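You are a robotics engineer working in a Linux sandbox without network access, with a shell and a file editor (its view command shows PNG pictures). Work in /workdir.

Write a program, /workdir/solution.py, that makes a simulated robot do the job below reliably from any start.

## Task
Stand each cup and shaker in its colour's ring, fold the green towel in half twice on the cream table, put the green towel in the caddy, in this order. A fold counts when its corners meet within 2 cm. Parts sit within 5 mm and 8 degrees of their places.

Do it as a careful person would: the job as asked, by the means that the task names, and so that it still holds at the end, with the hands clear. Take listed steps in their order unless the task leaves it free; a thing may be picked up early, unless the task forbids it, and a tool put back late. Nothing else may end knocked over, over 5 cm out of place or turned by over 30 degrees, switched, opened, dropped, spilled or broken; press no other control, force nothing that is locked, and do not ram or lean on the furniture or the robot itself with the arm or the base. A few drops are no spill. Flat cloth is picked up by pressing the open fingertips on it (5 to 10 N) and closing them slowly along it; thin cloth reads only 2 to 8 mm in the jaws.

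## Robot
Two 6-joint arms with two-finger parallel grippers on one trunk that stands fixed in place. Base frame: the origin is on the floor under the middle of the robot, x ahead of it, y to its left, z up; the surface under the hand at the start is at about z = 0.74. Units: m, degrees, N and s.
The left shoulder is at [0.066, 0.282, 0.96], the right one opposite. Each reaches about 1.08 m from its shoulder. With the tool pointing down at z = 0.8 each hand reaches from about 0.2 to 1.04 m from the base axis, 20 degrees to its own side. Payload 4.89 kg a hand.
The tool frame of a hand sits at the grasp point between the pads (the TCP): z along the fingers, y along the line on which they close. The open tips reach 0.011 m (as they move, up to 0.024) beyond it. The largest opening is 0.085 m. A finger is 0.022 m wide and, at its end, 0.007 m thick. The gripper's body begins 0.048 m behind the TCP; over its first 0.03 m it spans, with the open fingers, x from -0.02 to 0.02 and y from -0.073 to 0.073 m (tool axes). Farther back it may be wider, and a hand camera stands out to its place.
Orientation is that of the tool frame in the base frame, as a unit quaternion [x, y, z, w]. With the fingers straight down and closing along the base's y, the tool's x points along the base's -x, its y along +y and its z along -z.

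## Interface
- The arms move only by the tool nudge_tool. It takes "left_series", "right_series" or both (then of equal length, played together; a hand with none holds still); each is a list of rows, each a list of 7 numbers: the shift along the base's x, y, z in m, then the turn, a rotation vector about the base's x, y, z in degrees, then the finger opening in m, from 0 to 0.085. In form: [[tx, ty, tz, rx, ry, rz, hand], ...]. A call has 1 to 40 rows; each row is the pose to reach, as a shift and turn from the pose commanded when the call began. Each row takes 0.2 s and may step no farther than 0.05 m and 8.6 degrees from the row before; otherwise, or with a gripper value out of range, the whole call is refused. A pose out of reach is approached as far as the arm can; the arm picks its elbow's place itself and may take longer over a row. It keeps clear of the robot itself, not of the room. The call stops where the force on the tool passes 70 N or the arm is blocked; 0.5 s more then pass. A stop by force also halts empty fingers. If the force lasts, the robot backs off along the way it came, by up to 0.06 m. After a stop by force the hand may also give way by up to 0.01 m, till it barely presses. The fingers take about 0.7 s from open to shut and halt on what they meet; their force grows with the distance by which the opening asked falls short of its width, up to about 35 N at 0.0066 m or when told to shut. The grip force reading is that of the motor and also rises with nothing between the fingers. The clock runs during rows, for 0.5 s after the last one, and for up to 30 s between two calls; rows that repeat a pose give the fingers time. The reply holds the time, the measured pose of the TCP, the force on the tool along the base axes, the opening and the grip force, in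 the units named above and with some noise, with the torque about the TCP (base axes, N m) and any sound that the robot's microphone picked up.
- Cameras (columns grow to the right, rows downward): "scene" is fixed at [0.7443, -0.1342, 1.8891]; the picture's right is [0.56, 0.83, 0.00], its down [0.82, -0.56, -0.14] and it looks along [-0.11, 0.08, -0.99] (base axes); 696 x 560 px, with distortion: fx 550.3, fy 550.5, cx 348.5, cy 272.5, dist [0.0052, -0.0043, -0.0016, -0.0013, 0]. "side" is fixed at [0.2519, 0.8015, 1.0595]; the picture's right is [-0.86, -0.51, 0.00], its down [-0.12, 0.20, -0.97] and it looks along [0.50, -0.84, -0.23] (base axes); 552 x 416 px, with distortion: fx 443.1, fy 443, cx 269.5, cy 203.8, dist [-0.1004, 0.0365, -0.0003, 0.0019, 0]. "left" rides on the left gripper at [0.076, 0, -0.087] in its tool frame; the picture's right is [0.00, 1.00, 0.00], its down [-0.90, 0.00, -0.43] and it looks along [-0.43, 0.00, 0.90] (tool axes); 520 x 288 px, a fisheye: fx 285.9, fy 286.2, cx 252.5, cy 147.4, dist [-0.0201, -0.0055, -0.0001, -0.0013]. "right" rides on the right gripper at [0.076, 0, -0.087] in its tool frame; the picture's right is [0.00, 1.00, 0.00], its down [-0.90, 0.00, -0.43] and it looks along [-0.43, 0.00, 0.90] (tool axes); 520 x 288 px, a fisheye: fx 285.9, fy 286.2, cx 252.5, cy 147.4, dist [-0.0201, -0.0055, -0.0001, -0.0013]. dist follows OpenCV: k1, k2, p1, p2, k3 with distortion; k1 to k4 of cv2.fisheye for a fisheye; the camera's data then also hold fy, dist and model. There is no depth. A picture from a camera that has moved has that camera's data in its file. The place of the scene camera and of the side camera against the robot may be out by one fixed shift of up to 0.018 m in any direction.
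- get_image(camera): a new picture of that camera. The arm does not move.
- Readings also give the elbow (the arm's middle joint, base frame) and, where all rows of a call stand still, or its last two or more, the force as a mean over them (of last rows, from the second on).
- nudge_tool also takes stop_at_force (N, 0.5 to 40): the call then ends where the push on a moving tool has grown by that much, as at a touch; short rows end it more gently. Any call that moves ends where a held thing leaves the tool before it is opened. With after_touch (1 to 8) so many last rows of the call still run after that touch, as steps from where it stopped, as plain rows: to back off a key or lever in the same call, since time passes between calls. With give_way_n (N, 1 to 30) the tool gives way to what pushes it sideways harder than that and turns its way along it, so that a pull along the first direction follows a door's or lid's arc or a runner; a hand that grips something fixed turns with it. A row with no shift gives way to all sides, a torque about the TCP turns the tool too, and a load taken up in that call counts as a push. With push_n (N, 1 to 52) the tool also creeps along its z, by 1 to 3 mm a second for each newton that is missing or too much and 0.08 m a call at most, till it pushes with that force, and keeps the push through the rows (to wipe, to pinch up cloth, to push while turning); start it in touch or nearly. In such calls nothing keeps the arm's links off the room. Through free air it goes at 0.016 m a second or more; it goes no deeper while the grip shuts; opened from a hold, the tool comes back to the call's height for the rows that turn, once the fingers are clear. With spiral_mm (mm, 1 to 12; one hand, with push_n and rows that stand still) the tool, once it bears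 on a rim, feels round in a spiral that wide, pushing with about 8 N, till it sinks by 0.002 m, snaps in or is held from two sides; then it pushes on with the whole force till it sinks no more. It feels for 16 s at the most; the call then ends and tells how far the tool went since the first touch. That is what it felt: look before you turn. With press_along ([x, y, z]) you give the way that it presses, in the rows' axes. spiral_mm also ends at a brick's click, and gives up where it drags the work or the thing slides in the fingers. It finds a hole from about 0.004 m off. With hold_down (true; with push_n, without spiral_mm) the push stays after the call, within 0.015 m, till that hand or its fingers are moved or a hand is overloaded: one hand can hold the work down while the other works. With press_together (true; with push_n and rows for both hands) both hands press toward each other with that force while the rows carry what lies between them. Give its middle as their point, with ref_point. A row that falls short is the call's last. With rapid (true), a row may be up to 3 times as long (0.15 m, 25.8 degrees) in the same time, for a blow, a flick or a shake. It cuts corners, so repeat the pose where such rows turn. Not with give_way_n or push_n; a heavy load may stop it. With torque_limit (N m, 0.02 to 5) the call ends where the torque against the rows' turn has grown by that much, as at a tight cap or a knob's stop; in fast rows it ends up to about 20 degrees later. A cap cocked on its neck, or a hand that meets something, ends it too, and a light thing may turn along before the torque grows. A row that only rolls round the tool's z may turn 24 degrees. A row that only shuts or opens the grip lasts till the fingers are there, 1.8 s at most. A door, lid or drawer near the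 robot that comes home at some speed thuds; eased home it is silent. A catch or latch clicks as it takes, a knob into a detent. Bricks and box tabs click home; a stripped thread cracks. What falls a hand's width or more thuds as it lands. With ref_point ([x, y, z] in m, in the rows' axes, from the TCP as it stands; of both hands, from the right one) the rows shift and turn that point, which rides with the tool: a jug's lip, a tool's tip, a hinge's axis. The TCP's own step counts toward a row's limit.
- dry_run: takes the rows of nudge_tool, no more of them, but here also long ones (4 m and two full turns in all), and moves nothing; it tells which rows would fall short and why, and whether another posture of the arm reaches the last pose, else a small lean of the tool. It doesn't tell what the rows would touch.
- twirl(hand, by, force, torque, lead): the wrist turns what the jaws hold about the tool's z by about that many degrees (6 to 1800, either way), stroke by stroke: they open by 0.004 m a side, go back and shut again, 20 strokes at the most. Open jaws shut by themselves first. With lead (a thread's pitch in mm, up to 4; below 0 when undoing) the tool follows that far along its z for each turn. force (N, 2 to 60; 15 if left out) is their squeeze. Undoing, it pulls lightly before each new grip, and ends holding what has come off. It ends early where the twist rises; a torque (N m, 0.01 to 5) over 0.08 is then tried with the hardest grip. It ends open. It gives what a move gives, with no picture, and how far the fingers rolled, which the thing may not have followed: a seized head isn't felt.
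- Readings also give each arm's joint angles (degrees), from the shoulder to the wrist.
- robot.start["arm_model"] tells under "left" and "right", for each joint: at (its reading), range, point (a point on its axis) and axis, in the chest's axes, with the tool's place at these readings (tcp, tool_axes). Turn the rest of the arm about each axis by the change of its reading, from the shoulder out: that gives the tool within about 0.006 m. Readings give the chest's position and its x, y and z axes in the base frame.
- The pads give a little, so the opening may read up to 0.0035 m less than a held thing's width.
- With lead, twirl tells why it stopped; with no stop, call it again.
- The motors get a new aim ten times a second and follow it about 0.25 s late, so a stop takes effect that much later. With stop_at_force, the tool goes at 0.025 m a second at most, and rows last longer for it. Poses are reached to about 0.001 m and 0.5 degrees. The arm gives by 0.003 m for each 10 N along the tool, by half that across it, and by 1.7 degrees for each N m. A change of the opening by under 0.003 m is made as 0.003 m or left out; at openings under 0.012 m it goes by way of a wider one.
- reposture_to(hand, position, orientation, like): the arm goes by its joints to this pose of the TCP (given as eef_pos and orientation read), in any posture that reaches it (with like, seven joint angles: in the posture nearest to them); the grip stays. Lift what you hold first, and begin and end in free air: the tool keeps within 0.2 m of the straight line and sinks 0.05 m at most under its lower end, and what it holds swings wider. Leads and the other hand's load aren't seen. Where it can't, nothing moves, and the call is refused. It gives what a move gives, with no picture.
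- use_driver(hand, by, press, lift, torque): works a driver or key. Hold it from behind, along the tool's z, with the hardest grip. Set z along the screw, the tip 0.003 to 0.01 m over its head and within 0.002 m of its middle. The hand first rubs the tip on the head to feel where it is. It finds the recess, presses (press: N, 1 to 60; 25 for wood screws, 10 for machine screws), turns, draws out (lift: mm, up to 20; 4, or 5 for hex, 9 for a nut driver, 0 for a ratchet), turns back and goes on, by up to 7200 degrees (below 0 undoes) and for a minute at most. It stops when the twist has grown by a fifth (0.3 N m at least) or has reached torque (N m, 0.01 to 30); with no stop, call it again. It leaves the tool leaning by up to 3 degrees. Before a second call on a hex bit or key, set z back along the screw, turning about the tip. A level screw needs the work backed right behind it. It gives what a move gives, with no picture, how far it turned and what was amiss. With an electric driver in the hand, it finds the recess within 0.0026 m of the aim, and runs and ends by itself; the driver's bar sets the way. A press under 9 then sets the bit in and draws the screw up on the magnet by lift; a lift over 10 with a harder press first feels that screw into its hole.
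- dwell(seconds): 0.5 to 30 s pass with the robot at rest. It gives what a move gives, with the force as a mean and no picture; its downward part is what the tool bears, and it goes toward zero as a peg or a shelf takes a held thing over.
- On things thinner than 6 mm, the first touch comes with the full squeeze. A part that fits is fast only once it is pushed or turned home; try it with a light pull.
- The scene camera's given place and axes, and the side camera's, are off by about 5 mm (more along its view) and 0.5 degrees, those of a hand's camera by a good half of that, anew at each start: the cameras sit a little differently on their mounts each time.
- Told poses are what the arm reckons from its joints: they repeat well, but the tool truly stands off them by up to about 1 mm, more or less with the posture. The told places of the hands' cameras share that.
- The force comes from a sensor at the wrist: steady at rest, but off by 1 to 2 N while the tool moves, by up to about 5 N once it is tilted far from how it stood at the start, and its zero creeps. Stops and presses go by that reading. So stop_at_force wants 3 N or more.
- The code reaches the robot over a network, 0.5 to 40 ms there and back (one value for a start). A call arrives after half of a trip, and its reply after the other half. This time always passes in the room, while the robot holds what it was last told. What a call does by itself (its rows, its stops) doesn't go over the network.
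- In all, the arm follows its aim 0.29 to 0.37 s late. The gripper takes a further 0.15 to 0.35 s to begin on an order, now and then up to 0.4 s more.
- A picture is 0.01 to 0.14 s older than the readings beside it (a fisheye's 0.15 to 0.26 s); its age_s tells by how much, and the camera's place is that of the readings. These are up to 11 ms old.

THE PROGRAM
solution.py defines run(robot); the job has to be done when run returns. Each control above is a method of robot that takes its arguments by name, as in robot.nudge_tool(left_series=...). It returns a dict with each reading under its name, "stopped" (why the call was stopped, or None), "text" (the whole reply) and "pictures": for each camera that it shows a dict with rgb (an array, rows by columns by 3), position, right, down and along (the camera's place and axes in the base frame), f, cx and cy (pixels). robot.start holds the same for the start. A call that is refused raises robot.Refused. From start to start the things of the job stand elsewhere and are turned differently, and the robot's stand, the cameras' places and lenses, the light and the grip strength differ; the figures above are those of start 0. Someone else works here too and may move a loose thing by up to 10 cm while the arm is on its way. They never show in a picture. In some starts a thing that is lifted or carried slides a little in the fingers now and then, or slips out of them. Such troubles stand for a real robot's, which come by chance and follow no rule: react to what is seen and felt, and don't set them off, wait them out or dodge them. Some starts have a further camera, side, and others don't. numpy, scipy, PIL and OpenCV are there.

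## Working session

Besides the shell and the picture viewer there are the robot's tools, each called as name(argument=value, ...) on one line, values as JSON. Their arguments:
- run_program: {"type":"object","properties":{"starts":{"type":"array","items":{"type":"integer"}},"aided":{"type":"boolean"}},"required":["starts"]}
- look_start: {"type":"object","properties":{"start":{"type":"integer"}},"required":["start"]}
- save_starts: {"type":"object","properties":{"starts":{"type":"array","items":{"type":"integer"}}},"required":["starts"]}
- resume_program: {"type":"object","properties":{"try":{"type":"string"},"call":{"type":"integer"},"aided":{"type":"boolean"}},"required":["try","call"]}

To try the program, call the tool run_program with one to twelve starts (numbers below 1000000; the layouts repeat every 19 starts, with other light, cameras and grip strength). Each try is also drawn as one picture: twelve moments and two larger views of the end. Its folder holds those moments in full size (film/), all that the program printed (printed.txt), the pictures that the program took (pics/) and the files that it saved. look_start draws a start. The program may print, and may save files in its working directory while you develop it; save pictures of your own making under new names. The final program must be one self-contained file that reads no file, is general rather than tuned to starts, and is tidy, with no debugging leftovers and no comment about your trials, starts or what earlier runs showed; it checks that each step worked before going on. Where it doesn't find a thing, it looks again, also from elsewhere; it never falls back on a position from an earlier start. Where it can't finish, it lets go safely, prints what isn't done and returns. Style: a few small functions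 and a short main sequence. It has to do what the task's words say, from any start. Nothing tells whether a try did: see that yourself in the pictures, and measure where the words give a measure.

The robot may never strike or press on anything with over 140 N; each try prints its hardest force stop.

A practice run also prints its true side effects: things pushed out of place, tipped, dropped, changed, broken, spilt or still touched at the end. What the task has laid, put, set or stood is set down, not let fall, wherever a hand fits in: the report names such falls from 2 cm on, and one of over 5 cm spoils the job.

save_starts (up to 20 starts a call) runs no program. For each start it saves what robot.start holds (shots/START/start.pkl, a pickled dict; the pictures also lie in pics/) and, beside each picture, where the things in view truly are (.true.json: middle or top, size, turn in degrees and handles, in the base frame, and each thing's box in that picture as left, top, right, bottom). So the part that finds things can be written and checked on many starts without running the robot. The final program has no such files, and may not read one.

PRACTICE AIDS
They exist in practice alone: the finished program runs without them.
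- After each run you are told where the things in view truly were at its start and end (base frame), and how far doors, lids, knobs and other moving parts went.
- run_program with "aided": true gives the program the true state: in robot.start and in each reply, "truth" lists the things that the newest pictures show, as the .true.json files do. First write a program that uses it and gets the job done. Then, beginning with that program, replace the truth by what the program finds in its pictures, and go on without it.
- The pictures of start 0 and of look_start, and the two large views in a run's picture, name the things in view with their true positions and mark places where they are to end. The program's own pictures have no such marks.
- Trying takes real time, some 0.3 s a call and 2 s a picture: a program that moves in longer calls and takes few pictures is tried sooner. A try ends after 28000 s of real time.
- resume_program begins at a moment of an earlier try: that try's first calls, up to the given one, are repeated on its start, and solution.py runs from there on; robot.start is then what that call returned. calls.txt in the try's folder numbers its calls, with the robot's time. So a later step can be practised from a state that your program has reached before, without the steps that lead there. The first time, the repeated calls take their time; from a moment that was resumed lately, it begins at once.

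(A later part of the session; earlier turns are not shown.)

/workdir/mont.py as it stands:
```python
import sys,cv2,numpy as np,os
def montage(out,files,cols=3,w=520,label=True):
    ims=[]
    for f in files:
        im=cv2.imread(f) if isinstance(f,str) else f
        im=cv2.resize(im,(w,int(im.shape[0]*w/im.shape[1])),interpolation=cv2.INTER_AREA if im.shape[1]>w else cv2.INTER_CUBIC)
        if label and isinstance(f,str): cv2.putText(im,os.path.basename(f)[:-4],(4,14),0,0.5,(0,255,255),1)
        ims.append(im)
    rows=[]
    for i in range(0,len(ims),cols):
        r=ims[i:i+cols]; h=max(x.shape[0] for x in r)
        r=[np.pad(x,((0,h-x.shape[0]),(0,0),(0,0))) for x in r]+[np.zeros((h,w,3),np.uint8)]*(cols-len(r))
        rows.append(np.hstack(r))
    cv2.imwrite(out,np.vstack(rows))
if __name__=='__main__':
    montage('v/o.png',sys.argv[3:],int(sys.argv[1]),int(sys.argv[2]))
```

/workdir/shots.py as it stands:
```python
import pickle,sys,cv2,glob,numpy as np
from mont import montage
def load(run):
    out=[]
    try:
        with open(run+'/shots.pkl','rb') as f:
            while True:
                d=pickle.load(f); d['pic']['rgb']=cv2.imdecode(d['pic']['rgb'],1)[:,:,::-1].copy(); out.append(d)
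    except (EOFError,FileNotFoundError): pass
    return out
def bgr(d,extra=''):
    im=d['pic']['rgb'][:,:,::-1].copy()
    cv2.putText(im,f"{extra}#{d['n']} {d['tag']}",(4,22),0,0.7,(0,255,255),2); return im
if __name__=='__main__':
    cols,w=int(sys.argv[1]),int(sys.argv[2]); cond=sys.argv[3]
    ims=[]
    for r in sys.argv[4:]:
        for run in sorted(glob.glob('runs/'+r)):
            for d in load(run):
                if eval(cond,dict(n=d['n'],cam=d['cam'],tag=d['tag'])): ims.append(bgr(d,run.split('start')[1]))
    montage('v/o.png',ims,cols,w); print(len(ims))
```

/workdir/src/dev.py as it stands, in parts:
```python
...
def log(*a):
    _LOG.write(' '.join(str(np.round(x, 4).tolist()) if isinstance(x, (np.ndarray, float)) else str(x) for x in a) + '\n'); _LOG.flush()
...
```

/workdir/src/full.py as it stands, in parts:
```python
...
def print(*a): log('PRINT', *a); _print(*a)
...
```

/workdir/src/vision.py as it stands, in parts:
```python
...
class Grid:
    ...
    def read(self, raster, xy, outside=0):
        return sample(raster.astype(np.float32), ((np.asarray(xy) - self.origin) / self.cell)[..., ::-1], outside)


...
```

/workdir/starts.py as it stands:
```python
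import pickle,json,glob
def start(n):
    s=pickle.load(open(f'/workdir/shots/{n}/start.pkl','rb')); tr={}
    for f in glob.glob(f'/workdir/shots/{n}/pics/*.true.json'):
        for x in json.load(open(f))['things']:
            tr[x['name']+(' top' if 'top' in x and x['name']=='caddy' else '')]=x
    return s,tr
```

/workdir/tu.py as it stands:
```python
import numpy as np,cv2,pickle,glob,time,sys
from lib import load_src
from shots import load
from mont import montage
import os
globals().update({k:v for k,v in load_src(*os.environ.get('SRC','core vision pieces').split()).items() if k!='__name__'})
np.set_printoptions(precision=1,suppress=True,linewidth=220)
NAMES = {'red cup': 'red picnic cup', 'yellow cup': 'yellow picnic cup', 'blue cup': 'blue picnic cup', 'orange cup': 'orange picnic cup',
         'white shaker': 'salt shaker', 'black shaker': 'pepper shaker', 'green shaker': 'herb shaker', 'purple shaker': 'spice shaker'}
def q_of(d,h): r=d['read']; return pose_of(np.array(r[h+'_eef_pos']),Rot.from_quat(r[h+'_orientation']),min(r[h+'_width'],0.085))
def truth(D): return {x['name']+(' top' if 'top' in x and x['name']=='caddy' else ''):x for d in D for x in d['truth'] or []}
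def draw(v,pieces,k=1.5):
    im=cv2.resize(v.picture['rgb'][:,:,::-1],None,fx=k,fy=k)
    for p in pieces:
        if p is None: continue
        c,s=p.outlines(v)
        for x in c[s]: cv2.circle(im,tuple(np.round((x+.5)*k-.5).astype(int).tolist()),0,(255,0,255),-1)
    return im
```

```bash
cd /workdir; cut -c1-130 runs/032_start156/log.txt | awk '{print}' | grep -vE "^(=>|NOTE)" | sed 's/ F\[[^]]*\]//g' | cut -c1-110 | head -230
```

```text
== P
#1 nudge t=2.9 real=3   | l [0.4198, 0.3233, 0.9999] w0.0853 | r [0.4198, -0.4756, 0.9996] w0.
#2 dwell t=3.9 real=4 {'seconds': 0.5}  | l [0.4199, 0.3233, 0.9999] w0.0853 | r [0.4199, -0.4757, 0.9996] F[0
#3 pic scene P
== P/locate_caddy  
#4 dwell t=5.1 real=7 {'seconds': 0.5}  | l [0.4199, 0.3233, 0.9999] w0.0853 | r [0.4199, -0.4756, 0.9996] F[0
#5 pic scene P/locate_caddy
#6 nudge t=8.9 real=12   | r [0.7824, -0.5438, 1.0145] w0.0853
#7 dwell t=10.0 real=13 {'seconds': 0.5}  | l [0.42, 0.3234, 0.9999] w0.0853 | r [0.7823, -0.5439, 1.0147] F[-
#8 pic right P/locate_caddy
== T
== T/find_towel  
#9 nudge t=13.2 real=17   | r [0.4197, -0.4754, 0.9997] w0.0853
#10 dwell t=14.3 real=19 {'seconds': 0.5}  | l [0.42, 0.3232, 0.9999] w0.0853 | r [0.4198, -0.4754, 0.9997] F[
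#11 pic scene T/find_towel [[0.694, -0.012, 0.748], [0.825, -0.098, 0.743], [0.756, -0.181, 0.759], [0.578, -0
#12 nudge t=18.6 real=24   | l [0.6971, 0.0715, 1.0599] w0.0853 | r [0.697, -0.2689, 1.0597] 
#13 dwell t=19.6 real=25 {'seconds': 0.5}  | l [0.697, 0.0716, 1.0599] w0.0853 | r [0.6967, -0.2692, 1.0598] F
#14 pic left T/find_towel [[0.694, -0.012, 0.748], [0.825, -0.098, 0.743], [0.756, -0.181, 0.759], [0.578, -0.
#15 pic right T/find_towel [[0.694, -0.012, 0.748], [0.825, -0.098, 0.743], [0.756, -0.181, 0.759], [0.578, -0
== T/pinch_a_tip   
#16 nudge t=24.5 real=34   | l [0.4206, 0.3243, 1.0002] w0.0853
== T/pinch_a_tip/pinch  {right: } 
#17 nudge t=30.2 real=40   | r [0.6122, -0.0335, 0.9005] w0.0526
#18 nudge t=31.9 real=42   | r [0.6131, -0.0326, 0.7865] w0.0526
#19 nudge t=33.8 real=48 {'stop_at_force': 5}  | r [0.6125, -0.0321, 0.7613] w0.0526
#20 nudge t=34.7 real=51   | r [0.6126, -0.032, 0.761] w0.0526
#21 nudge t=42.0 real=82   | r [0.6128, -0.0321, 0.7644] w0.0022
#22 nudge t=42.9 real=87   | r [0.6122, -0.0327, 0.7768] w0.0022
== T/take_diagonal  
== T/take_diagonal/take_tail  right 
#23 nudge t=46.9 real=111   | l [0.4202, 0.3707, 1.0003] w0.0853
#24 nudge t=49.2 real=126   | r [0.6119, -0.0327, 1.1508] w0.0022
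#25 nudge t=54.7 real=154   | r [0.4209, 0.0173, 1.3129] w0.0022
#26 nudge t=59.8 real=183   | r [0.4193, -0.5002, 0.965] w0.0022
#27 nudge t=61.9 real=195   | l [0.4194, 0.1197, 1.0595] w0.0853
#28 dwell t=63.0 real=200 {'seconds': 0.5}  | l [0.4196, 0.1199, 1.0595] w0.0853 | r [0.4191, -0.4999, 0.9648]
#29 pic left T/take_diagonal/take_tail [[0.428, -0.454, 0.741], [0.434, -0.07, 0.741], [0.409, -0.272, 0.741],
== T/take_diagonal/take_tail/pinch  {left: } 
#30 nudge t=65.8 real=213   | l [0.4469, -0.1107, 0.9009] w0.0526
#31 nudge t=67.5 real=223   | l [0.4473, -0.1104, 0.786] w0.0526
#32 nudge t=69.7 real=232 {'stop_at_force': 5} stopped in row 6 (left hand): the force on the tool changed by 
#33 nudge t=70.6 real=236   | l [0.4472, -0.1116, 0.7623] w0.0526
#34 nudge t=71.5 real=241   | l [0.4473, -0.1117, 0.7622] w0.0526
#35 nudge t=74.4 real=256   | l [0.4471, -0.1115, 0.766] w0.0022
#36 nudge t=75.3 real=262   | l [0.447, -0.1116, 0.7781] w0.0022
#37 nudge t=76.5 real=269   | l [0.447, -0.1118, 0.8496] w0.0022 | r [0.4191, -0.4999, 0.9648] 
#38 nudge t=78.8 real=287   | l [0.4495, 0.0791, 0.9693] w0.0022 | r [0.4499, -0.3003, 0.9699] F[-0.2, -0.3, 0
#39 nudge t=82.7 real=311 {'stop_at_force': 3}  | l [0.4507, 0.1249, 0.9705] w0.0022 | r [0.4498, -0.3475, 0.9
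#40 dwell t=83.8 real=316 {'seconds': 0.5}  | l [0.4507, 0.1247, 0.9704] w0.0022 | r [0.4499, -0.3475, 0.9694]
#41 pic scene T/take_diagonal [[0.506, -0.213, 0.746], [0.455, 0.165, 0.932], [0.392, -0.039, 0.741], [0.463, 
== T/take_short_edge  
#42 nudge t=86.1 real=337   | l [0.7912, 0.1364, 1.0642] w0.0022 | r [0.7917, -0.3362, 1.0648]
#43 dwell t=87.2 real=341 {'seconds': 0.5}  | l [0.7909, 0.1363, 1.0642] w0.0022 | r [0.7915, -0.3365, 1.0642]
#44 nudge t=91.7 real=369   | l [0.4294, 0.1368, 0.799] w0.0022 | r [0.4299, -0.3364, 0.7999] w
#45 dwell t=92.7 real=375 {'seconds': 0.5}  | l [0.4296, 0.1369, 0.7992] w0.0022 | r [0.4297, -0.3363, 0.7999]
#46 pic scene T/take_short_edge [[0.67, -0.208, 0.741], [0.434, 0.176, 0.761], [0.683, 0.009, 0.742], [0.434, 
#47 nudge t=94.3 real=385   | r [0.4299, -0.3364, 0.7997] w0.0202
#48 nudge t=95.8 real=392   | r [0.4295, -0.3361, 0.9047] w0.0202
#49 nudge t=98.3 real=405   | r [0.6782, -0.1774, 1.0596] w0.0853
#50 dwell t=99.4 real=410 {'seconds': 0.5}  | l [0.4295, 0.1368, 0.7992] w0.0022 | r [0.678, -0.1776, 1.0596] 
#51 pic right T/take_short_edge [[0.67, -0.207, 0.741], [0.434, 0.176, 0.761], [0.683, 0.009, 0.742], [0.423, 
== T/take_short_edge/pinch  {right: } 
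#52 nudge t=104.9 real=440   | r [0.6427, -0.0309, 0.9014] w0.0482
#53 nudge t=106.6 real=451   | r [0.6427, -0.0299, 0.7865] w0.0482
#54 nudge t=108.3 real=457 {'stop_at_force': 5}  | r [0.6427, -0.03, 0.7621] w0.0482
#55 nudge t=109.2 real=460   | r [0.6428, -0.0299, 0.7618] w0.0482
#56 nudge t=125.7 real=546   | r [0.6434, -0.0294, 0.7648] w0.0029
#57 nudge t=126.6 real=554   | r [0.6429, -0.0298, 0.777] w0.0029
#58 nudge t=128.0 real=567   | l [0.4298, 0.137, 0.9048] w0.0022 | r [0.6421, -0.0304, 0.9046] F[-0.7, -0.1, -
#59 nudge t=131.1 real=594   | l [0.42, 0.01, 1.2498] w0.0022 | r [0.4203, -0.2313, 1.2502] 
#60 nudge t=133.7 real=607 {'stop_at_force': 3} stopped in row 10 (left hand): the force on the tool changed b
#61 dwell t=134.8 real=612 {'seconds': 0.5}  | l [0.4202, 0.032, 1.2505] w0.0022 | r [0.4208, -0.2539, 1.2501]
#62 pic scene T [[0.401, 0.037, 0.803], [0.454, 0.053, 1.219], [0.433, -0.26, 1.201], [0.42, -0.292, 0.822]] 0
== T/lay_flat  0.274 
#63 nudge t=136.3 real=623   | l [0.2856, 0.0264, 1.2001] w0.0022 | r [0.2847, -0.2481, 1.2004] F[0.1, -0.7, 1
#64 dwell t=137.4 real=627 {'seconds': 0.5}  | l [0.2854, 0.0263, 1.2005] w0.0022 | r [0.2849, -0.2482, 1.2007
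#65 nudge t=143.5 real=663   | l [0.7915, 0.0254, 0.7762] w0.0022 | r [0.7911, -0.2475, 0.7761] F[0.1, -0.5, 0
#66 nudge t=144.8 real=668   | l [0.7915, 0.0254, 0.776] w0.0202 | r [0.791, -0.2474, 0.7759] F[-0.1, -0.2, 0.
#67 nudge t=146.3 real=673   | l [0.7911, 0.0257, 0.9042] w0.0202 | r [0.7909, -0.2483, 0.9044] F[-0.1, 0.0, 0
#68 nudge t=152.9 real=680   | l [0.6435, 0.054, 1.039] w0.0760 | r [0.6442, -0.2763, 1.0385] 
#69 nudge t=154.4 real=683   | l [0.6199, 0.059, 1.06] w0.0828 | r [0.6199, -0.2805, 1.0604] w
#70 dwell t=155.5 real=684 {'seconds': 0.5}  | l [0.6201, 0.0591, 1.0602] w0.0828 | r [0.6201, -0.2806, 1.0603
#71 pic left T/lay_flat [[0.37, 0.044, 0.747], [0.835, 0.044, 0.741], [0.782, -0.259, 0.741], [0.386, -0.293, 
#72 pic right T/lay_flat [[0.37, 0.044, 0.747], [0.835, 0.044, 0.741], [0.782, -0.259, 0.741], [0.386, -0.293,
== T/turn_over   180 
== T/turn_over/pinch  {left: , right: } 
#73 nudge t=158.5 real=691   | l [0.4242, 0.0299, 0.9018] w0.0479 | r [0.4375, -0.277, 0.9019] F[0.4, -0.1, 0.
#74 nudge t=160.2 real=693   | l [0.4237, 0.0301, 0.7869] w0.0479 | r [0.4373, -0.2785, 0.7865] F[-0.2, 0.0, 1
#75 nudge t=162.3 real=699 {'stop_at_force': 5} stopped in row 6 (left hand): the force on the tool changed by
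#76 nudge t=163.2 real=704   | l [0.4252, 0.0299, 0.763] w0.0479 | r [0.4374, -0.2785, 0.7621] F[-0.8, -0.4, 7
#77 nudge t=175.6 real=769   | l [0.4253, 0.0296, 0.7659] w0.0029 | r [0.4372, -0.2781, 0.7654] F[-0.4, -0.6, 
#78 nudge t=176.5 real=774   | l [0.425, 0.0299, 0.7788] w0.0029 | r [0.4374, -0.2786, 0.7784]
== T/turn_over/lay_flat  0.309 
#79 nudge t=177.8 real=782   | l [0.4249, 0.0301, 0.9046] w0.0029 | r [0.4375, -0.2785, 0.9048] F[-0.2, 0.0, 0
#80 nudge t=180.2 real=794   | l [0.2844, 0.0433, 1.2001] w0.0029 | r [0.2845, -0.2655, 1.2011] F[-0.3, -0.2, 
#81 dwell t=181.2 real=799 {'seconds': 0.5}  | l [0.2849, 0.0435, 1.2008] w0.0029 | r [0.2847, -0.2653, 1.2012
#82 nudge t=187.3 real=843   | l [0.7914, 0.0437, 0.7754] w0.0029 | r [0.7908, -0.265, 0.7759] F[-0.6, -0.5, 1
#83 nudge t=188.6 real=850   | l [0.7914, 0.0437, 0.7753] w0.0202 | r [0.791, -0.265, 0.7748]
#84 nudge t=190.1 real=857   | l [0.7913, 0.0436, 0.9052] w0.0202 | r [0.7906, -0.2657, 0.9052] F[-0.1, 0.1, 0
#85 nudge t=192.2 real=861   | l [0.6195, 0.0589, 1.061] w0.0853 | r [0.6195, -0.281, 1.0603] 
#86 dwell t=193.3 real=863 {'seconds': 0.5}  | l [0.6198, 0.0592, 1.0606] w0.0853 | r [0.6197, -0.2809, 1.0603
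#87 pic left T/turn_over/lay_flat [[0.76, 0.06, 0.743], [0.387, 0.057, 0.741], [0.389, -0.272, 0.742], [0.762,
#88 pic right T/turn_over/lay_flat [[0.76, 0.06, 0.743], [0.387, 0.057, 0.741], [0.389, -0.272, 0.742], [0.762
STATE 0 True gaps [2, 6, 3, 1] w [3, 3] len [-55, -59] true [373, 373, 336, 329, 498, 502] z [2, 0, 1, 2]
== T/fold   0 
== T/fold/pinch  {left: , right: } 
#89 nudge t=196.0 real=870   | l [0.6222, 0.0444, 0.9009] w0.0479 | r [0.6263, -0.2641, 0.9018] F[0.0, -0.3, 1
#90 nudge t=197.7 real=872   | l [0.6233, 0.0441, 0.7859] w0.0479 | r [0.6257, -0.2631, 0.7862] F[-0.1, -0.1, 
#91 nudge t=199.6 real=880 {'stop_at_force': 5} stopped in row 5 (left hand): the force on the tool changed by
#92 nudge t=200.5 real=883   | l [0.6218, 0.0449, 0.7627] w0.0482 | r [0.6262, -0.2631, 0.7621] F[-0.3, -0.7, 
#93 nudge t=201.5 real=887   | l [0.6218, 0.0449, 0.7627] w0.0482 | r [0.6263, -0.2631, 0.7619] F[-0.8, -0.9, 
#94 nudge t=213.8 real=944   | l [0.6223, 0.0444, 0.7657] w0.0029 | r [0.6265, -0.2626, 0.7648] F[-1.1, -0.7, 
#95 nudge t=214.7 real=949   | l [0.6217, 0.0449, 0.7775] w0.0029 | r [0.6256, -0.2634, 0.7772] F[-0.5, -0.1, 
#96 nudge t=216.0 real=956   | l [0.6217, 0.0446, 0.8948] w0.0029 | r [0.6252, -0.2629, 0.8945] F[-0.2, -0.5, 
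#97 nudge t=219.1 real=981   | l [0.5155, 0.1507, 1.0154] w0.0029 | r [0.298, -0.0672, 1.0153]
#98 dwell t=220.2 real=986 {'seconds': 0.5}  | l [0.5153, 0.1505, 1.0152] w0.0029 | r [0.2982, -0.0672, 1.0151
#99 pic scene T/fold [[0.494, 0.186, 0.776], [0.456, 0.197, 0.79], [0.268, -0.052, 0.783], [0.282, -0.07, 0.77
#100 dwell t=221.2 real=992 {'seconds': 0.5}  | l [0.5153, 0.1505, 1.0153] w0.0029 | r [0.2982, -0.0672, 1.015
#101 nudge t=225.6 real=1015   | l [0.7417, -0.0754, 0.7757] w0.0025 | r [0.5247, -0.2932, 0.7752] F[-0.4, 0.9
#102 dwell t=226.6 real=1018 {'seconds': 0.5}  | l [0.7416, -0.0753, 0.7757] w0.0025 | r [0.5246, -0.2931, 0.7
#103 pic scene T/fold [[0.599, 0.098, 0.741], [0.597, 0.099, 0.747], [0.356, -0.129, 0.743], [0.355, -0.134, 0
#104 pic left T/fold [[0.599, 0.098, 0.741], [0.597, 0.099, 0.747], [0.356, -0.129, 0.743], [0.355, -0.134, 0.
#105 pic right T/fold [[0.599, 0.098, 0.741], [0.597, 0.099, 0.747], [0.356, -0.129, 0.743], [0.355, -0.134, 0
#106 nudge t=228.1 real=1029   | l [0.7416, -0.0753, 0.7757] w0.0194 | r [0.5246, -0.2931, 0.7753] F[-0.6, 0.9
#107 nudge t=230.2 real=1034   | l [0.7437, -0.0867, 0.905] w0.0194 | r [0.5471, -0.316, 0.9057] F[-0.5, -0.6,
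#108 nudge t=232.7 real=1038   | l [0.5602, 0.0592, 1.0599] w0.0853 | r [0.5599, -0.2808, 1.0597] F[-0.6, -0.2
#109 dwell t=233.8 real=1038 {'seconds': 0.5}  | l [0.5605, 0.0588, 1.0598] w0.0853 | r [0.56, -0.2807, 1.0597
#110 pic left T/fold [[0.599, 0.098, 0.741], [0.597, 0.099, 0.747], [0.356, -0.129, 0.743], [0.355, -0.134, 0.
#111 pic right T/fold [[0.599, 0.098, 0.741], [0.597, 0.099, 0.747], [0.356, -0.129, 0.743], [0.355, -0.134, 0
STATE 1 T area 0.98 [5, 5, 2, 1] [6, -12, 8, -5] true [6, 5, 337, 332, 333, 336] z [0, 6, 2, 0]
== T/fold   1 
== T/fold/pinch  {left: , right: } 
#112 nudge t=236.8 real=1044   | l [0.4832, -0.0251, 0.8963] w0.0706 | r [0.6222, -0.1705, 0.8961] F[-0.4, -0.
#113 nudge t=238.5 real=1045   | l [0.4827, -0.0254, 0.781] w0.0706 | r [0.6215, -0.1721, 0.7808] F[-0.2, -0.6
#114 nudge t=240.4 real=1051 {'stop_at_force': 5} stopped in row 5 (left hand): the force on the tool changed 
#115 nudge t=241.4 real=1054   | l [0.483, -0.0257, 0.7592] w0.0706 | r [0.6222, -0.171, 0.7573] F[0.1, 0.1, 3
#116 nudge t=242.3 real=1056   | l [0.483, -0.0257, 0.7591] w0.0706 | r [0.6223, -0.171, 0.757] F[-0.7, -0.4, 
#117 nudge t=251.3 real=1096   | l [0.4836, -0.026, 0.7674] w0.0043 | r [0.6223, -0.1703, 0.7653] F[-1.1, 0.1,
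#118 nudge t=252.2 real=1102   | l [0.4824, -0.0255, 0.7795] w0.0043 | r [0.6213, -0.1706, 0.7775] F[-0.7, 0.0
#119 dwell t=253.2 real=1107 {'seconds': 0.5}  | l [0.4824, -0.0255, 0.7795] w0.0043 | r [0.6215, -0.1705, 0.7
#120 pic scene T/fold [[0.571, 0.074, 0.741], [0.57, 0.075, 0.747], [0.381, -0.107, 0.742], [0.38, -0.111, 0.7
#121 pic left T/fold [[0.571, 0.074, 0.741], [0.57, 0.075, 0.747], [0.381, -0.107, 0.742], [0.38, -0.111, 0.74
RATCHET 70 inset [12, 9] off [-2, 0] first [4.3, 4.3] [33, 36, 34, 37]
#122 nudge t=254.4 real=1120   | l [0.4826, -0.0254, 0.8262] w0.0043 | r [0.6221, -0.1709, 0.8255] F[-1.3, 0.4
#123 nudge t=257.6 real=1136   | l [0.2989, -0.0107, 0.9459] w0.0043 | r [0.2981, -0.2114, 0.9464] F[0.1, 1.2,
#124 dwell t=258.6 real=1139 {'seconds': 0.5}  | l [0.299, -0.0107, 0.9458] w0.0043 | r [0.2983, -0.2114, 0.94
#125 pic scene T/fold [[0.272, -0.001, 0.797], [0.287, -0.002, 0.801], [0.244, 0.001, 0.815], [0.26, -0.004, 0
#126 dwell t=259.7 real=1144 {'seconds': 0.5}  | l [0.299, -0.0107, 0.9458] w0.0043 | r [0.2983, -0.2114, 0.94
#127 nudge t=263.2 real=1161   | l [0.5484, -0.0103, 0.7755] w0.0043 | r [0.5482, -0.2109, 0.7751] F[-0.1, 1.1
#128 dwell t=264.3 real=1167 {'seconds': 0.5}  | l [0.5483, -0.0103, 0.7755] w0.0043 | r [0.5483, -0.2109, 0.7
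#129 pic scene T/fold [[0.396, 0.003, 0.744], [0.405, 0.001, 0.741], [0.401, 0.004, 0.746], [0.395, -0.001, 0.
#130 pic left T/fold [[0.396, 0.003, 0.744], [0.405, 0.001, 0.741], [0.401, 0.004, 0.746], [0.395, -0.001, 0.7
#131 pic right T/fold [[0.396, 0.003, 0.744], [0.405, 0.001, 0.741], [0.401, 0.004, 0.746], [0.395, -0.001, 0.
#132 nudge t=265.7 real=1179   | l [0.5483, -0.0103, 0.7755] w0.0205 | r [0.5483, -0.2109, 0.7749] F[-0.1, 0.5
#133 nudge t=268.4 real=1188   | l [0.5919, -0.0106, 0.9055] w0.0205 | r [0.591, -0.2114, 0.9054] F[-0.2, -0.6
#134 nudge t=270.4 real=1191   | l [0.4805, 0.0593, 1.0599] w0.0853 | r [0.4804, -0.2806, 1.0597] F[-0.2, -0.1
#135 dwell t=271.4 real=1192 {'seconds': 0.5}  | l [0.4803, 0.0593, 1.0601] w0.0853 | r [0.4804, -0.2805, 1.05
#136 pic left T/fold [[0.395, 0.003, 0.744], [0.404, 0.001, 0.741], [0.401, 0.004, 0.746], [0.394, -0.001, 0.7
#137 pic right T/fold [[0.395, 0.003, 0.744], [0.404, 0.001, 0.741], [0.401, 0.004, 0.746], [0.394, -0.001, 0.
STATE 2 T area 0.97 [6, 4, 1, 5] [-3, -9, -6, 6] true [10, 9, 4, 7, 6, 11] z [3, 0, 5, 4]
== T/locate_caddy  
#138 nudge t=276.2 real=1200   | l [0.4202, 0.324, 1.0001] w0.0853 | r [0.4208, -0.4759, 0.9996] F[0.2, 0.0, 1
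#139 dwell t=277.2 real=1201 {'seconds': 0.5}  | l [0.4203, 0.324, 1.0] w0.0853 | r [0.4208, -0.4759, 0.9996] 
#140 pic scene T/locate_caddy [[0.395, 0.003, 0.744], [0.404, 0.001, 0.741], [0.401, 0.004, 0.746], [0.394, -0
#141 nudge t=281.0 real=1207   | r [0.7816, -0.544, 1.0147] w0.0853
#142 dwell t=282.1 real=1208 {'seconds': 0.5}  | l [0.4202, 0.3239, 1.0001] w0.0853 | r [0.7816, -0.544, 1.014
#143 pic right T/locate_caddy [[0.395, 0.003, 0.744], [0.404, 0.001, 0.741], [0.401, 0.004, 0.746], [0.394, -0
== T/stow   
== T/stow/pinch  {right: } 
#144 nudge t=285.3 real=1212   | r [0.5391, -0.2097, 0.8992] w0.0605
#145 nudge t=287.1 real=1214   | r [0.5395, -0.2098, 0.7847] w0.0605
#146 nudge t=289.2 real=1221 {'stop_at_force': 5} stopped in row 6 (right hand): the force on the tool changed
#147 nudge t=290.2 real=1224   | r [0.54, -0.2106, 0.7606] w0.0605
#148 nudge t=291.1 real=1229   | r [0.5398, -0.2102, 0.7604] w0.0608
#149 nudge t=295.2 real=1245   | r [0.5399, -0.2101, 0.7661] w0.0043
#150 nudge t=296.1 real=1250   | r [0.5392, -0.2103, 0.7779] w0.0043
#151 nudge t=302.4 real=1288   | r [0.7149, -0.636, 0.7854] w0.0043
#152 nudge t=303.7 real=1294   | r [0.7149, -0.6361, 0.7854] w0.0194
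#153 nudge t=305.2 real=1300   | r [0.7148, -0.6191, 0.9049] w0.0194
== T/check_stowed  
#154 nudge t=308.6 real=1304   | r [0.6075, -0.53, 1.0449] w0.0853
#155 dwell t=309.6 real=1305 {'seconds': 0.5}  | l [0.4203, 0.3237, 1.0001] w0.0853 | r [0.6075, -0.53, 1.0448
#156 pic right T/check_stowed [[0.557, -0.447, 0.75], [0.565, -0.444, 0.747], [0.568, -0.455, 0.754], [0.556, 
STATE 2 check_stowed area 0.94 [7, 10, 1, 3] [-5, -14, -19, 8] true [9, 13, 9, 13, 14, 15] z [9, 6, 13, 9]
TOWEL DONE [9, 13, 9, 13, 14, 15] [[-4, 4, 0], [3, 7, -3], [6, -5, 4], [-5, -6, 0]]
== T/let_go_of_towel  
#157 nudge t=312.3 real=1309   | r [0.4199, -0.4761, 1.0005] w0.0853
PRINT Not done: the red cup is not in its ring; the yellow cup is not in its ring; the blue cup is not in its 
```

```bash
cd /workdir; cat pp.py; cat tw.py | head -40; grep -h RATCHET runs/031_*/log.txt | cut -c1-200; grep -c RATCHET runs/031_*/log.txt
```

```text
import sys,glob,cv2,numpy as np
from shots import load
from mont import montage
ims=[]
for run in sorted(glob.glob('runs/'+sys.argv[1])):
    L=open(run+'/log.txt').read().split('\n'); D={d['n']:d for d in load(run)}
    for i,l in enumerate(L):
        if l.startswith('RATCHET'):
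            ns=[int(x.split()[0][1:]) for x in L[max(0,i-30):i] if ' pic left' in x][-2:]
            for n in ns:
                im=D[n]['pic']['rgb'][70:250,140:380,::-1]; im=cv2.resize(im,None,fx=1.6,fy=1.6,interpolation=cv2.INTER_CUBIC)
                cv2.putText(im,'%s#%d w%.1f'%(run.split('start')[1],n,1e3*D[n]['read']['left_width']),(4,20),0,0.7,(0,255,255),2); ims.append(im)
montage('v/o.png',ims,4,384)
import os; os.environ.setdefault('SRC','core vision pieces move room cloth')
from tu import *
from starts import start
def looks(run):
    """yield (n, tag, views, truth, table) for each look of the hand cameras"""
    import re
    D=load(run); n=int(run.split('start')[1]); 
    if os.path.exists(run+'/room.pkl'): T,W,M=pickle.load(open(run+'/room.pkl','rb'))
    else:
        s,t=start(n); P=s['pictures']; T=find_table(P['scene']); W=table_colours(P,T)
        M={h:find_mount([P[h]],[pose_of(np.array(s[h+'_eef_pos']),Rot.from_quat(s[h+'_orientation']),0.085)]) for h in HANDS}
        pickle.dump((T,W,M),open(run+'/room.pkl','wb'))
    groups=[]
    for d in D:
        if groups and groups[-1][-1]['n']==d['n']-1: groups[-1].append(d)
        else: groups.append([d])
    for g in groups:
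        def views(g=g): return [View(mounted(d['pic'],q_of(d,d['cam']),M[d['cam']]) if d['cam'] in HANDS else d['pic'],W[d['cam']],[q_of(d,h) for h in HANDS]) for d in g]
        yield g[-1]['n'],g[0]['tag'],[d['cam'] for d in g],views,truth(g),T
def ortho(V,c,half=(0.25,0.3),cell=0.001):
    G=Grid(c,half,cell); best=np.full(G.xy.shape[:2],9.); im=np.zeros(G.xy.shape[:2]+(3,),np.uint8)
    for v in V:
        d=norm(G.xy-v.picture['position'][:2])+5*(G.view(v.picture,v.clear,0.742)<0.99)
        im[d<best]=G.view(v.picture,v.picture['rgb'],0.742)[d<best][:,::-1]; best=np.minimum(d,best)
    return G,im
def px(G,xy): return tuple(np.round((np.asarray(xy)[:2]-G.origin)/G.cell)[::-1].astype(int).tolist())
def show(im,text):
    im=im[::-1,::-1].copy(); cv2.putText(im,text,(4,20),0,0.65,(255,0,0),2); return im
if __name__=='__main__':
    ims=[]
    for r in sys.argv[4:]:
      for run in sorted(glob.glob('runs/'+r)):
        for n,tag,cams,views,tr,T in looks(run):
            if eval(sys.argv[3],dict(n=n,tag=tag,cams=cams,s=int(run.split('start')[1]))):
                t=tr.get('green towel'); V=views()
                try: c=Outline(V,T).centre
                except Mishap: continue
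                G,im=ortho(V,c,float(os.environ.get('HALF',0.27)))
                for k,p in enumerate(t['own_corners'] if t else []): cv2.circle(im,px(G,p),4,[(0,0,255),(0,255,255),(255,0,0),(255,0,255)][k],2)
                ims.append(show(im,f"{run.split('start')[1]}#{n} {tag.split('/')[-2] if '/' in tag else tag}"))
RATCHET 30 left inset [13, 13] off [0, 0] first [3.9, 5.1] [18, 19, 18, 18] second [4.3, 5.1] [18, 21, 18, 19]
RATCHET 44 left inset [6, 9] off [-6, 2] first [2.7, 3.9] [19, 22, 21, 20] second [3.9, 3.9] [24, 39, 26, 36]
RATCHET 44 left inset [11, 8] off [-3, 0] first [4.8, 3.7] [18, 18, 18, 18] second [6.1, 3.7] [20, 39, 22, 36]
RATCHET 30 left+right inset [6, 8] off [0, -1] first [2.4, 5.6] [19, 21, 18, 18] second [3.6, 5.2] [25, 34, 18, 35]
RATCHET 44 left+right inset [11, 7] off [1, -3] first [2.8, 3.7] [19, 19, 18, 18] second [3.1, 5.3] [35, 36, 33, 36]
RATCHET 30 left inset [6, 11] off [3, 1] first [3.2, 3.6] [18, 20, 18, 20] second [9.7, 3.6] [28, 32, 26, 32]
RATCHET 30 left+right inset [8, 10] off [-1, -1] first [2.7, 3.6] [17, 21, 16, 21] second [4.4, 2.4] [22, 36, 16, 37]
RATCHET 44 left+right inset [13, 9] off [1, 1] first [4.7, 3.9] [18, 17, 18, 17] second [4.3, 4.7] [37, 33, 36, 34]
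RATCHET 30 left inset [8, 10] off [3, 1] first [4.3, 4.1] [20, 18, 19, 18] second [4.8, 4.1] [38, 32, 36, 33]
RATCHET 44 left inset [5, 4] off [-3, 10] first [3.2, 2.3] [26, 20, 25, 18] second [4.3, 2.3] [38, 37, 38, 34]
RATCHET 30 left+right inset [11, 10] off [-4, 0] first [4.8, 4.8] [18, 20, 18, 18] second [4.0, 4.4] [33, 26, 33, 25]
RATCHET 44 left+right inset [6, 4] off [-8, 1] first [2.3, 3.2] [17, 21, 17, 19] second [4.4, 4.0] [35, 40, 35, 35]
RATCHET 44 left+right inset [8, 9] off [-5, 4] first [2.4, 2.0] [16, 21, 8, 8] second [4.1, 2.7] [32, 38, 13, 16]
runs/031_start140/log.txt:2
runs/031_start141/log.txt:1
runs/031_start142/log.txt:1
runs/031_start143/log.txt:1
runs/031_start144/log.txt:1
runs/031_start145/log.txt:0
runs/031_start146/log.txt:1
runs/031_start147/log.txt:1
runs/031_start148/log.txt:1
runs/031_start149/log.txt:1
runs/031_start150/log.txt:2
runs/031_start151/log.txt:1
```

```bash
cd /workdir; cat > pp2.py <<'E'
import sys,glob,cv2,numpy as np
from shots import load
from mont import montage
ims=[]
for run in sorted(glob.glob('runs/'+sys.argv[1])):
    L=open(run+'/log.txt').read().split('\n'); D={d['n']:d for d in load(run)}
    for i,l in enumerate(L):
        if l.startswith('RATCHET'):
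            ns=[int(x.split()[0][1:]) for x in L[max(0,i-30):i] if ' pic left' in x][-2:-1]
            for n in ns:
                im=D[n]['pic']['rgb'][110:240,175:335,::-1]; im=cv2.resize(im,None,fx=2.4,fy=2.4,interpolation=cv2.INTER_CUBIC)
                w=1e3*D[n]['read']['left_width']
                cv2.putText(im,'%s#%d w%.1f'%(run.split('start')[1],n,w),(4,20),0,0.7,(0,255,255),2); ims.append((w,im))
montage('v/o.png',[i for w,i in sorted(ims,key=lambda x:x[0])],4,384)
E
python3 pp2.py '031_*'
```

```text
(no output)
```

View /workdir/v/o.png

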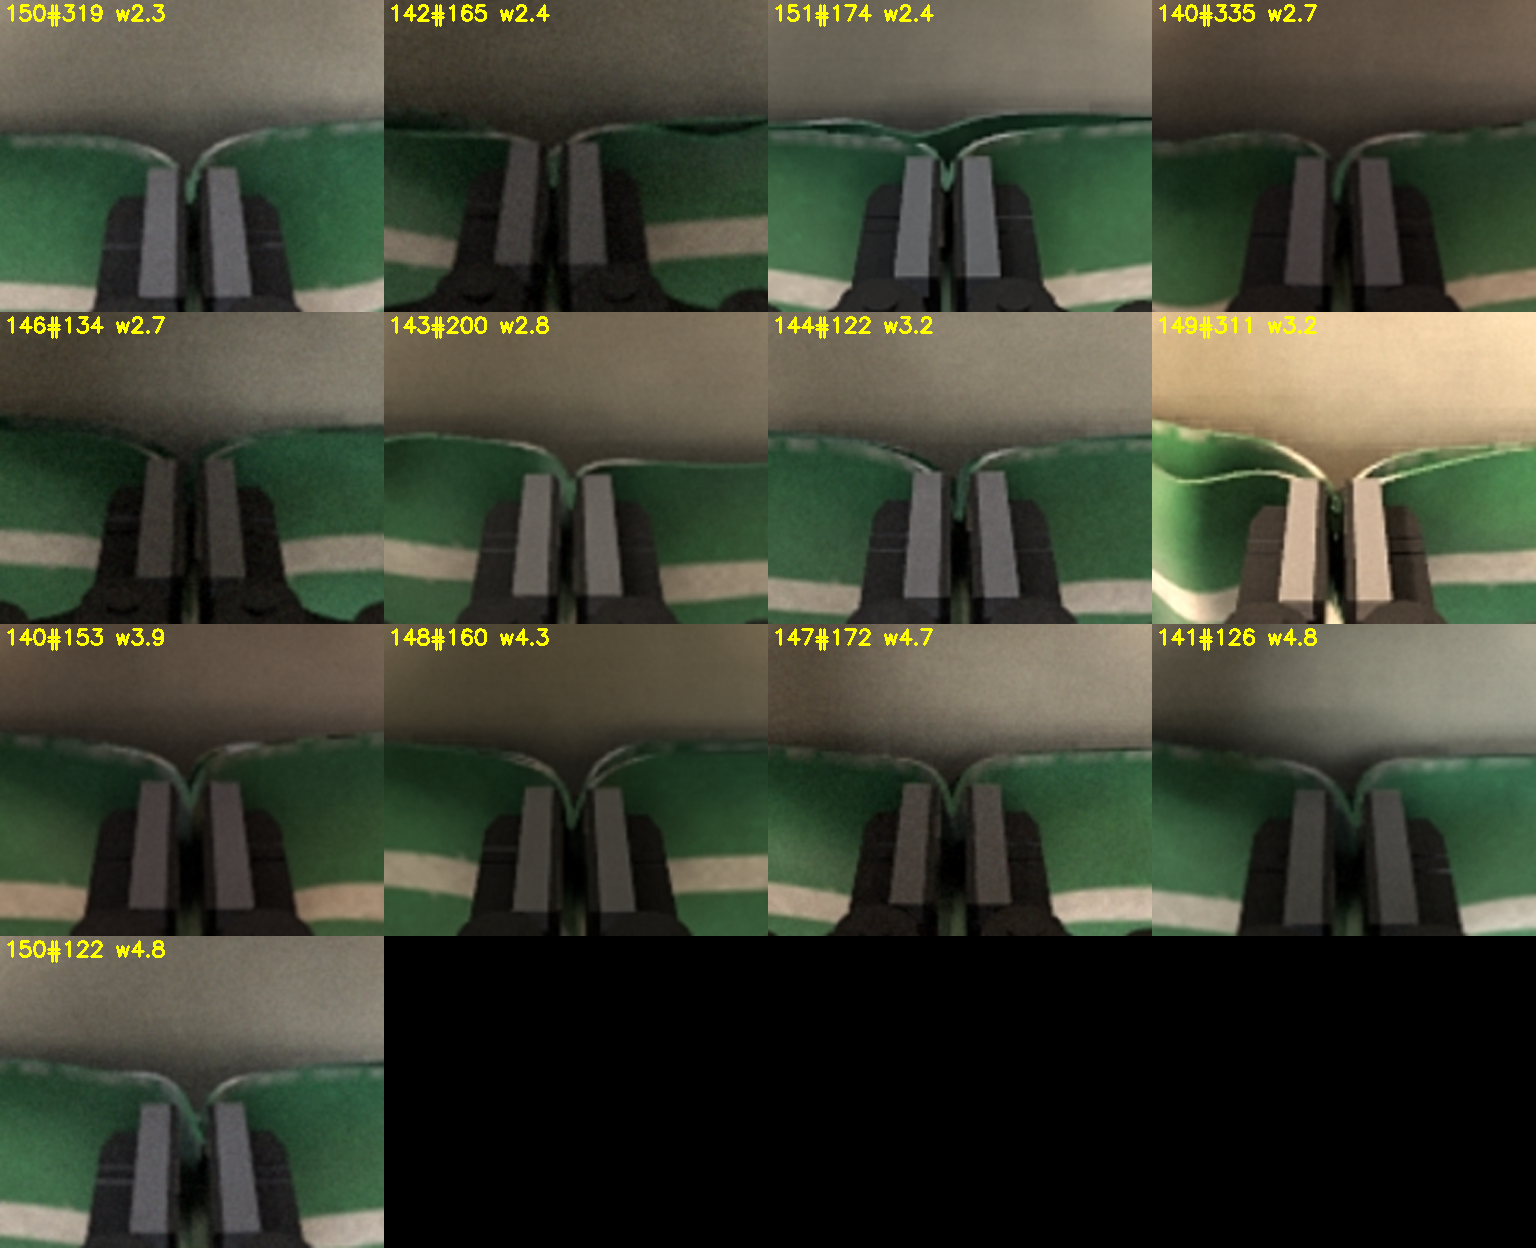

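```bash
cd /workdir; cat > f2f.py <<'E'
import sys,re,glob,numpy as np
from shots import load
out=[]
for g in sys.argv[1:]:
  for run in sorted(glob.glob('runs/'+g)):
    try: D=load(run)
    except Exception: continue
    F=[(d['read']['left_finger_force'],d['read']['right_finger_force'],d['read']['left_width'],d['read']['right_width']) for d in D if 0.001<d['read']['left_width']<0.008 and 0.001<d['read']['right_width']<0.008]
    if F: F=np.array(F); print(run[5:],np.round(np.median(F[:,:2],axis=0),1),np.round(F[:,0].min(),1),np.round(F[:,0].max(),1))
E
python3 f2f.py '02[7-9]_*' '031_*' > /tmp/ff.txt; python3 f2e.py '02[7-9]_*' '031_*' > /tmp/fe.txt; python3 - <<'E'
ff={l.split()[0]:l.split(None,1)[1].strip() for l in open('/tmp/ff.txt')}
for l in open('/tmp/fe.txt'): print(l[:46],ff.get(l.split()[0]))
E
```

```text
028_start65  try0 MISS op 51 W 2.3 R 2.3 inset [42.6 42.7] 8.2 43.8
028_start65  try1 MISS op 52 W 2.3 R 2.7 inset [42.6 42.7] 8.2 43.8
028_start69  try1 MISS op 51 W 2.3 R 3.2 inset [44.6  7.6] 4.2 45.5
028_start75  try2 MISS op 52 W 2.3 R 5.6 inset [ 9.  30.2] 3.3 30.9
031_start150 try0 ok   op 52 W 2.3 R 3.2 inset [37.4  8. ] 4.2 38.2
027_start18  try0 ok   op 51 W 2.4 R 3.2 inset [33.4  9.5] 7.1 34.1
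028_start61  try1 MISS op 52 W 2.4 R 5.3 inset [34.8 34.5] 5.8 35.2
028_start61  try2 ok   op 51 W 2.4 R 3.6 inset [34.8 34.5] 5.8 35.2
028_start64  try3 MISS op 52 W 2.4 R 3.6 inset [14.3 33.6] 3.9 34.5
031_start142 try1 ok   op 52 W 2.4 R 5.6 inset [5.1 6.2] 3.4 33.9
031_start151 try0 ok   op 52 W 2.4 R 2.0 inset [38.9 39. ] 4.5 39.3
029_start96  try0 MISS op 51 W 2.6 R 2.6 inset [20.8 20.9] 1.8 21.2
027_start0   try0 ok   op 46 W 2.7 R 3.5 inset [34.3 34.2] 8.4 35.1
031_start140 try0 ok   op 51 W 2.7 R 3.9 inset [7.9 7. ] 3.7 27.1
031_start146 try0 ok   op 52 W 2.7 R 3.6 inset [ 7.8 36.5] 6.5 37.2
031_start143 try0 ok   op 52 W 2.8 R 3.7 inset [12.2 10. ] 7.3 42.3
027_start6   try0 MISS op 46 W 2.9 R 4.0 inset [28.4 28.6] 6.2 29.0
028_start61  try0 MISS op 52 W 2.9 R 4.3 inset [34.8 34.5] 5.8 35.2
028_start67  try3 ok   op 52 W 2.9 R 2.6 inset [41.8 41.6] 7.8 42.4
028_start69  try2 ok   op 52 W 2.9 R 4.3 inset [44.6  7.6] 4.2 45.5
029_start78  try0 MISS op 51 W 3.0 R 5.2 inset [10.1 14. ] 4.4 10.9
029_start96  try1 MISS op 52 W 3.2 R 3.8 inset [20.8 20.9] 1.8 21.2
031_start144 try0 ok   op 52 W 3.2 R 3.6 inset [11.2 38.7] 3.8 39.0
031_start149 try1 ok   op 51 W 3.2 R 2.3 inset [27.6 27.8] 27.3 28.0
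028_start64  try1 ok   op 51 W 3.3 R 3.9 inset [14.3 33.6] 3.9 34.5
029_start111 try0 ok   op 52 W 3.5 R 4.3 inset [7.8 9.4] 4.7 43.6
027_start15  try0 ok   op 46 W 3.6 R 4.0 inset [11.3 39.9] 6.0 39.5
029_start91  try0 ok   op 52 W 3.6 R 4.0 inset [34.8 13.9] 8.5 35.1
028_start70  try2 ok   op 52 W 3.9 R 5.3 inset [ 8.1 26.6] 2.6 27.1
031_start140 try0 ok   op 51 W 3.9 R 5.1 inset [7.9 7. ] 3.7 27.1
029_start101 try0 ok   op 51 W 4.3 R 4.1 inset [31.5 31.5] 30.9 32.0
031_start148 try0 ok   op 52 W 4.3 R 4.1 inset [ 8.7 32.9] 4.1 32.9
028_start57  try0 ok   op 52 W 4.5 R 1.9 inset [39.5  9.6] 5.5 40.5
029_start81  try0 ok   op 52 W 4.5 R 5.1 inset [ 8.1 41.5] 5.6 42.1
031_start147 try0 ok   op 52 W 4.7 R 3.9 inset [23.8  6.2] 4.0 37.3
031_start141 try0 ok   op 52 W 4.8 R 3.7 inset [30.2 30.7] 3.0 31.2
031_start150 try0 ok   op 52 W 4.8 R 4.8 inset [37.4  8. ] 4.2 38.2
028_start59  try1 ok   op 52 W 5.2 R 4.0 inset [26.  35.4] 3.9 36.1
028_start59  try3 ok   op 51 W 5.2 R 5.2 inset [26.  35.4] 3.9 36.1
027_start5   try0 ok   op 47 W 5.4 R 4.8 inset [20.8  2.7] 2.3 21.1
028_start62  try3 ok   op 51 W 5.6 R 5.0 inset [26.3 26.5] 3.2 27.1
027_start17  try0 ok   op 51 W 5.9 R 5.1 inset [41.6  9.1] 9.0 42.2
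028_start62  try1 ok   op 51 W 5.9 R 3.6 inset [26.3 26.5] 3.2 27.1
029_start104 try0 ok   op 52 W 6.0 R 4.7 inset [ 5.1 21.6] 4.4 21.5
029_start93  try0 ok   op 52 W 6.0 R 5.2 inset [36.7  7.8] 6.4 37.2
027_start3   try0 ok   op 51 W 6.5 R 5.3 inset [ 6.7 26.3] 2.6 27.6
029_start76  try0 ok   op 51 W 6.5 R 5.3 inset [31.6 31.7] 3.6 32.0
027_start4   try0 ok   op 52 W 6.7 R 4.5 inset [32.7 33.1] 8.7 32.8
029_start90  try0 ok   op 52 W 6.7 R 4.5 inset [8.2 3.4] 4.4 19.9
```

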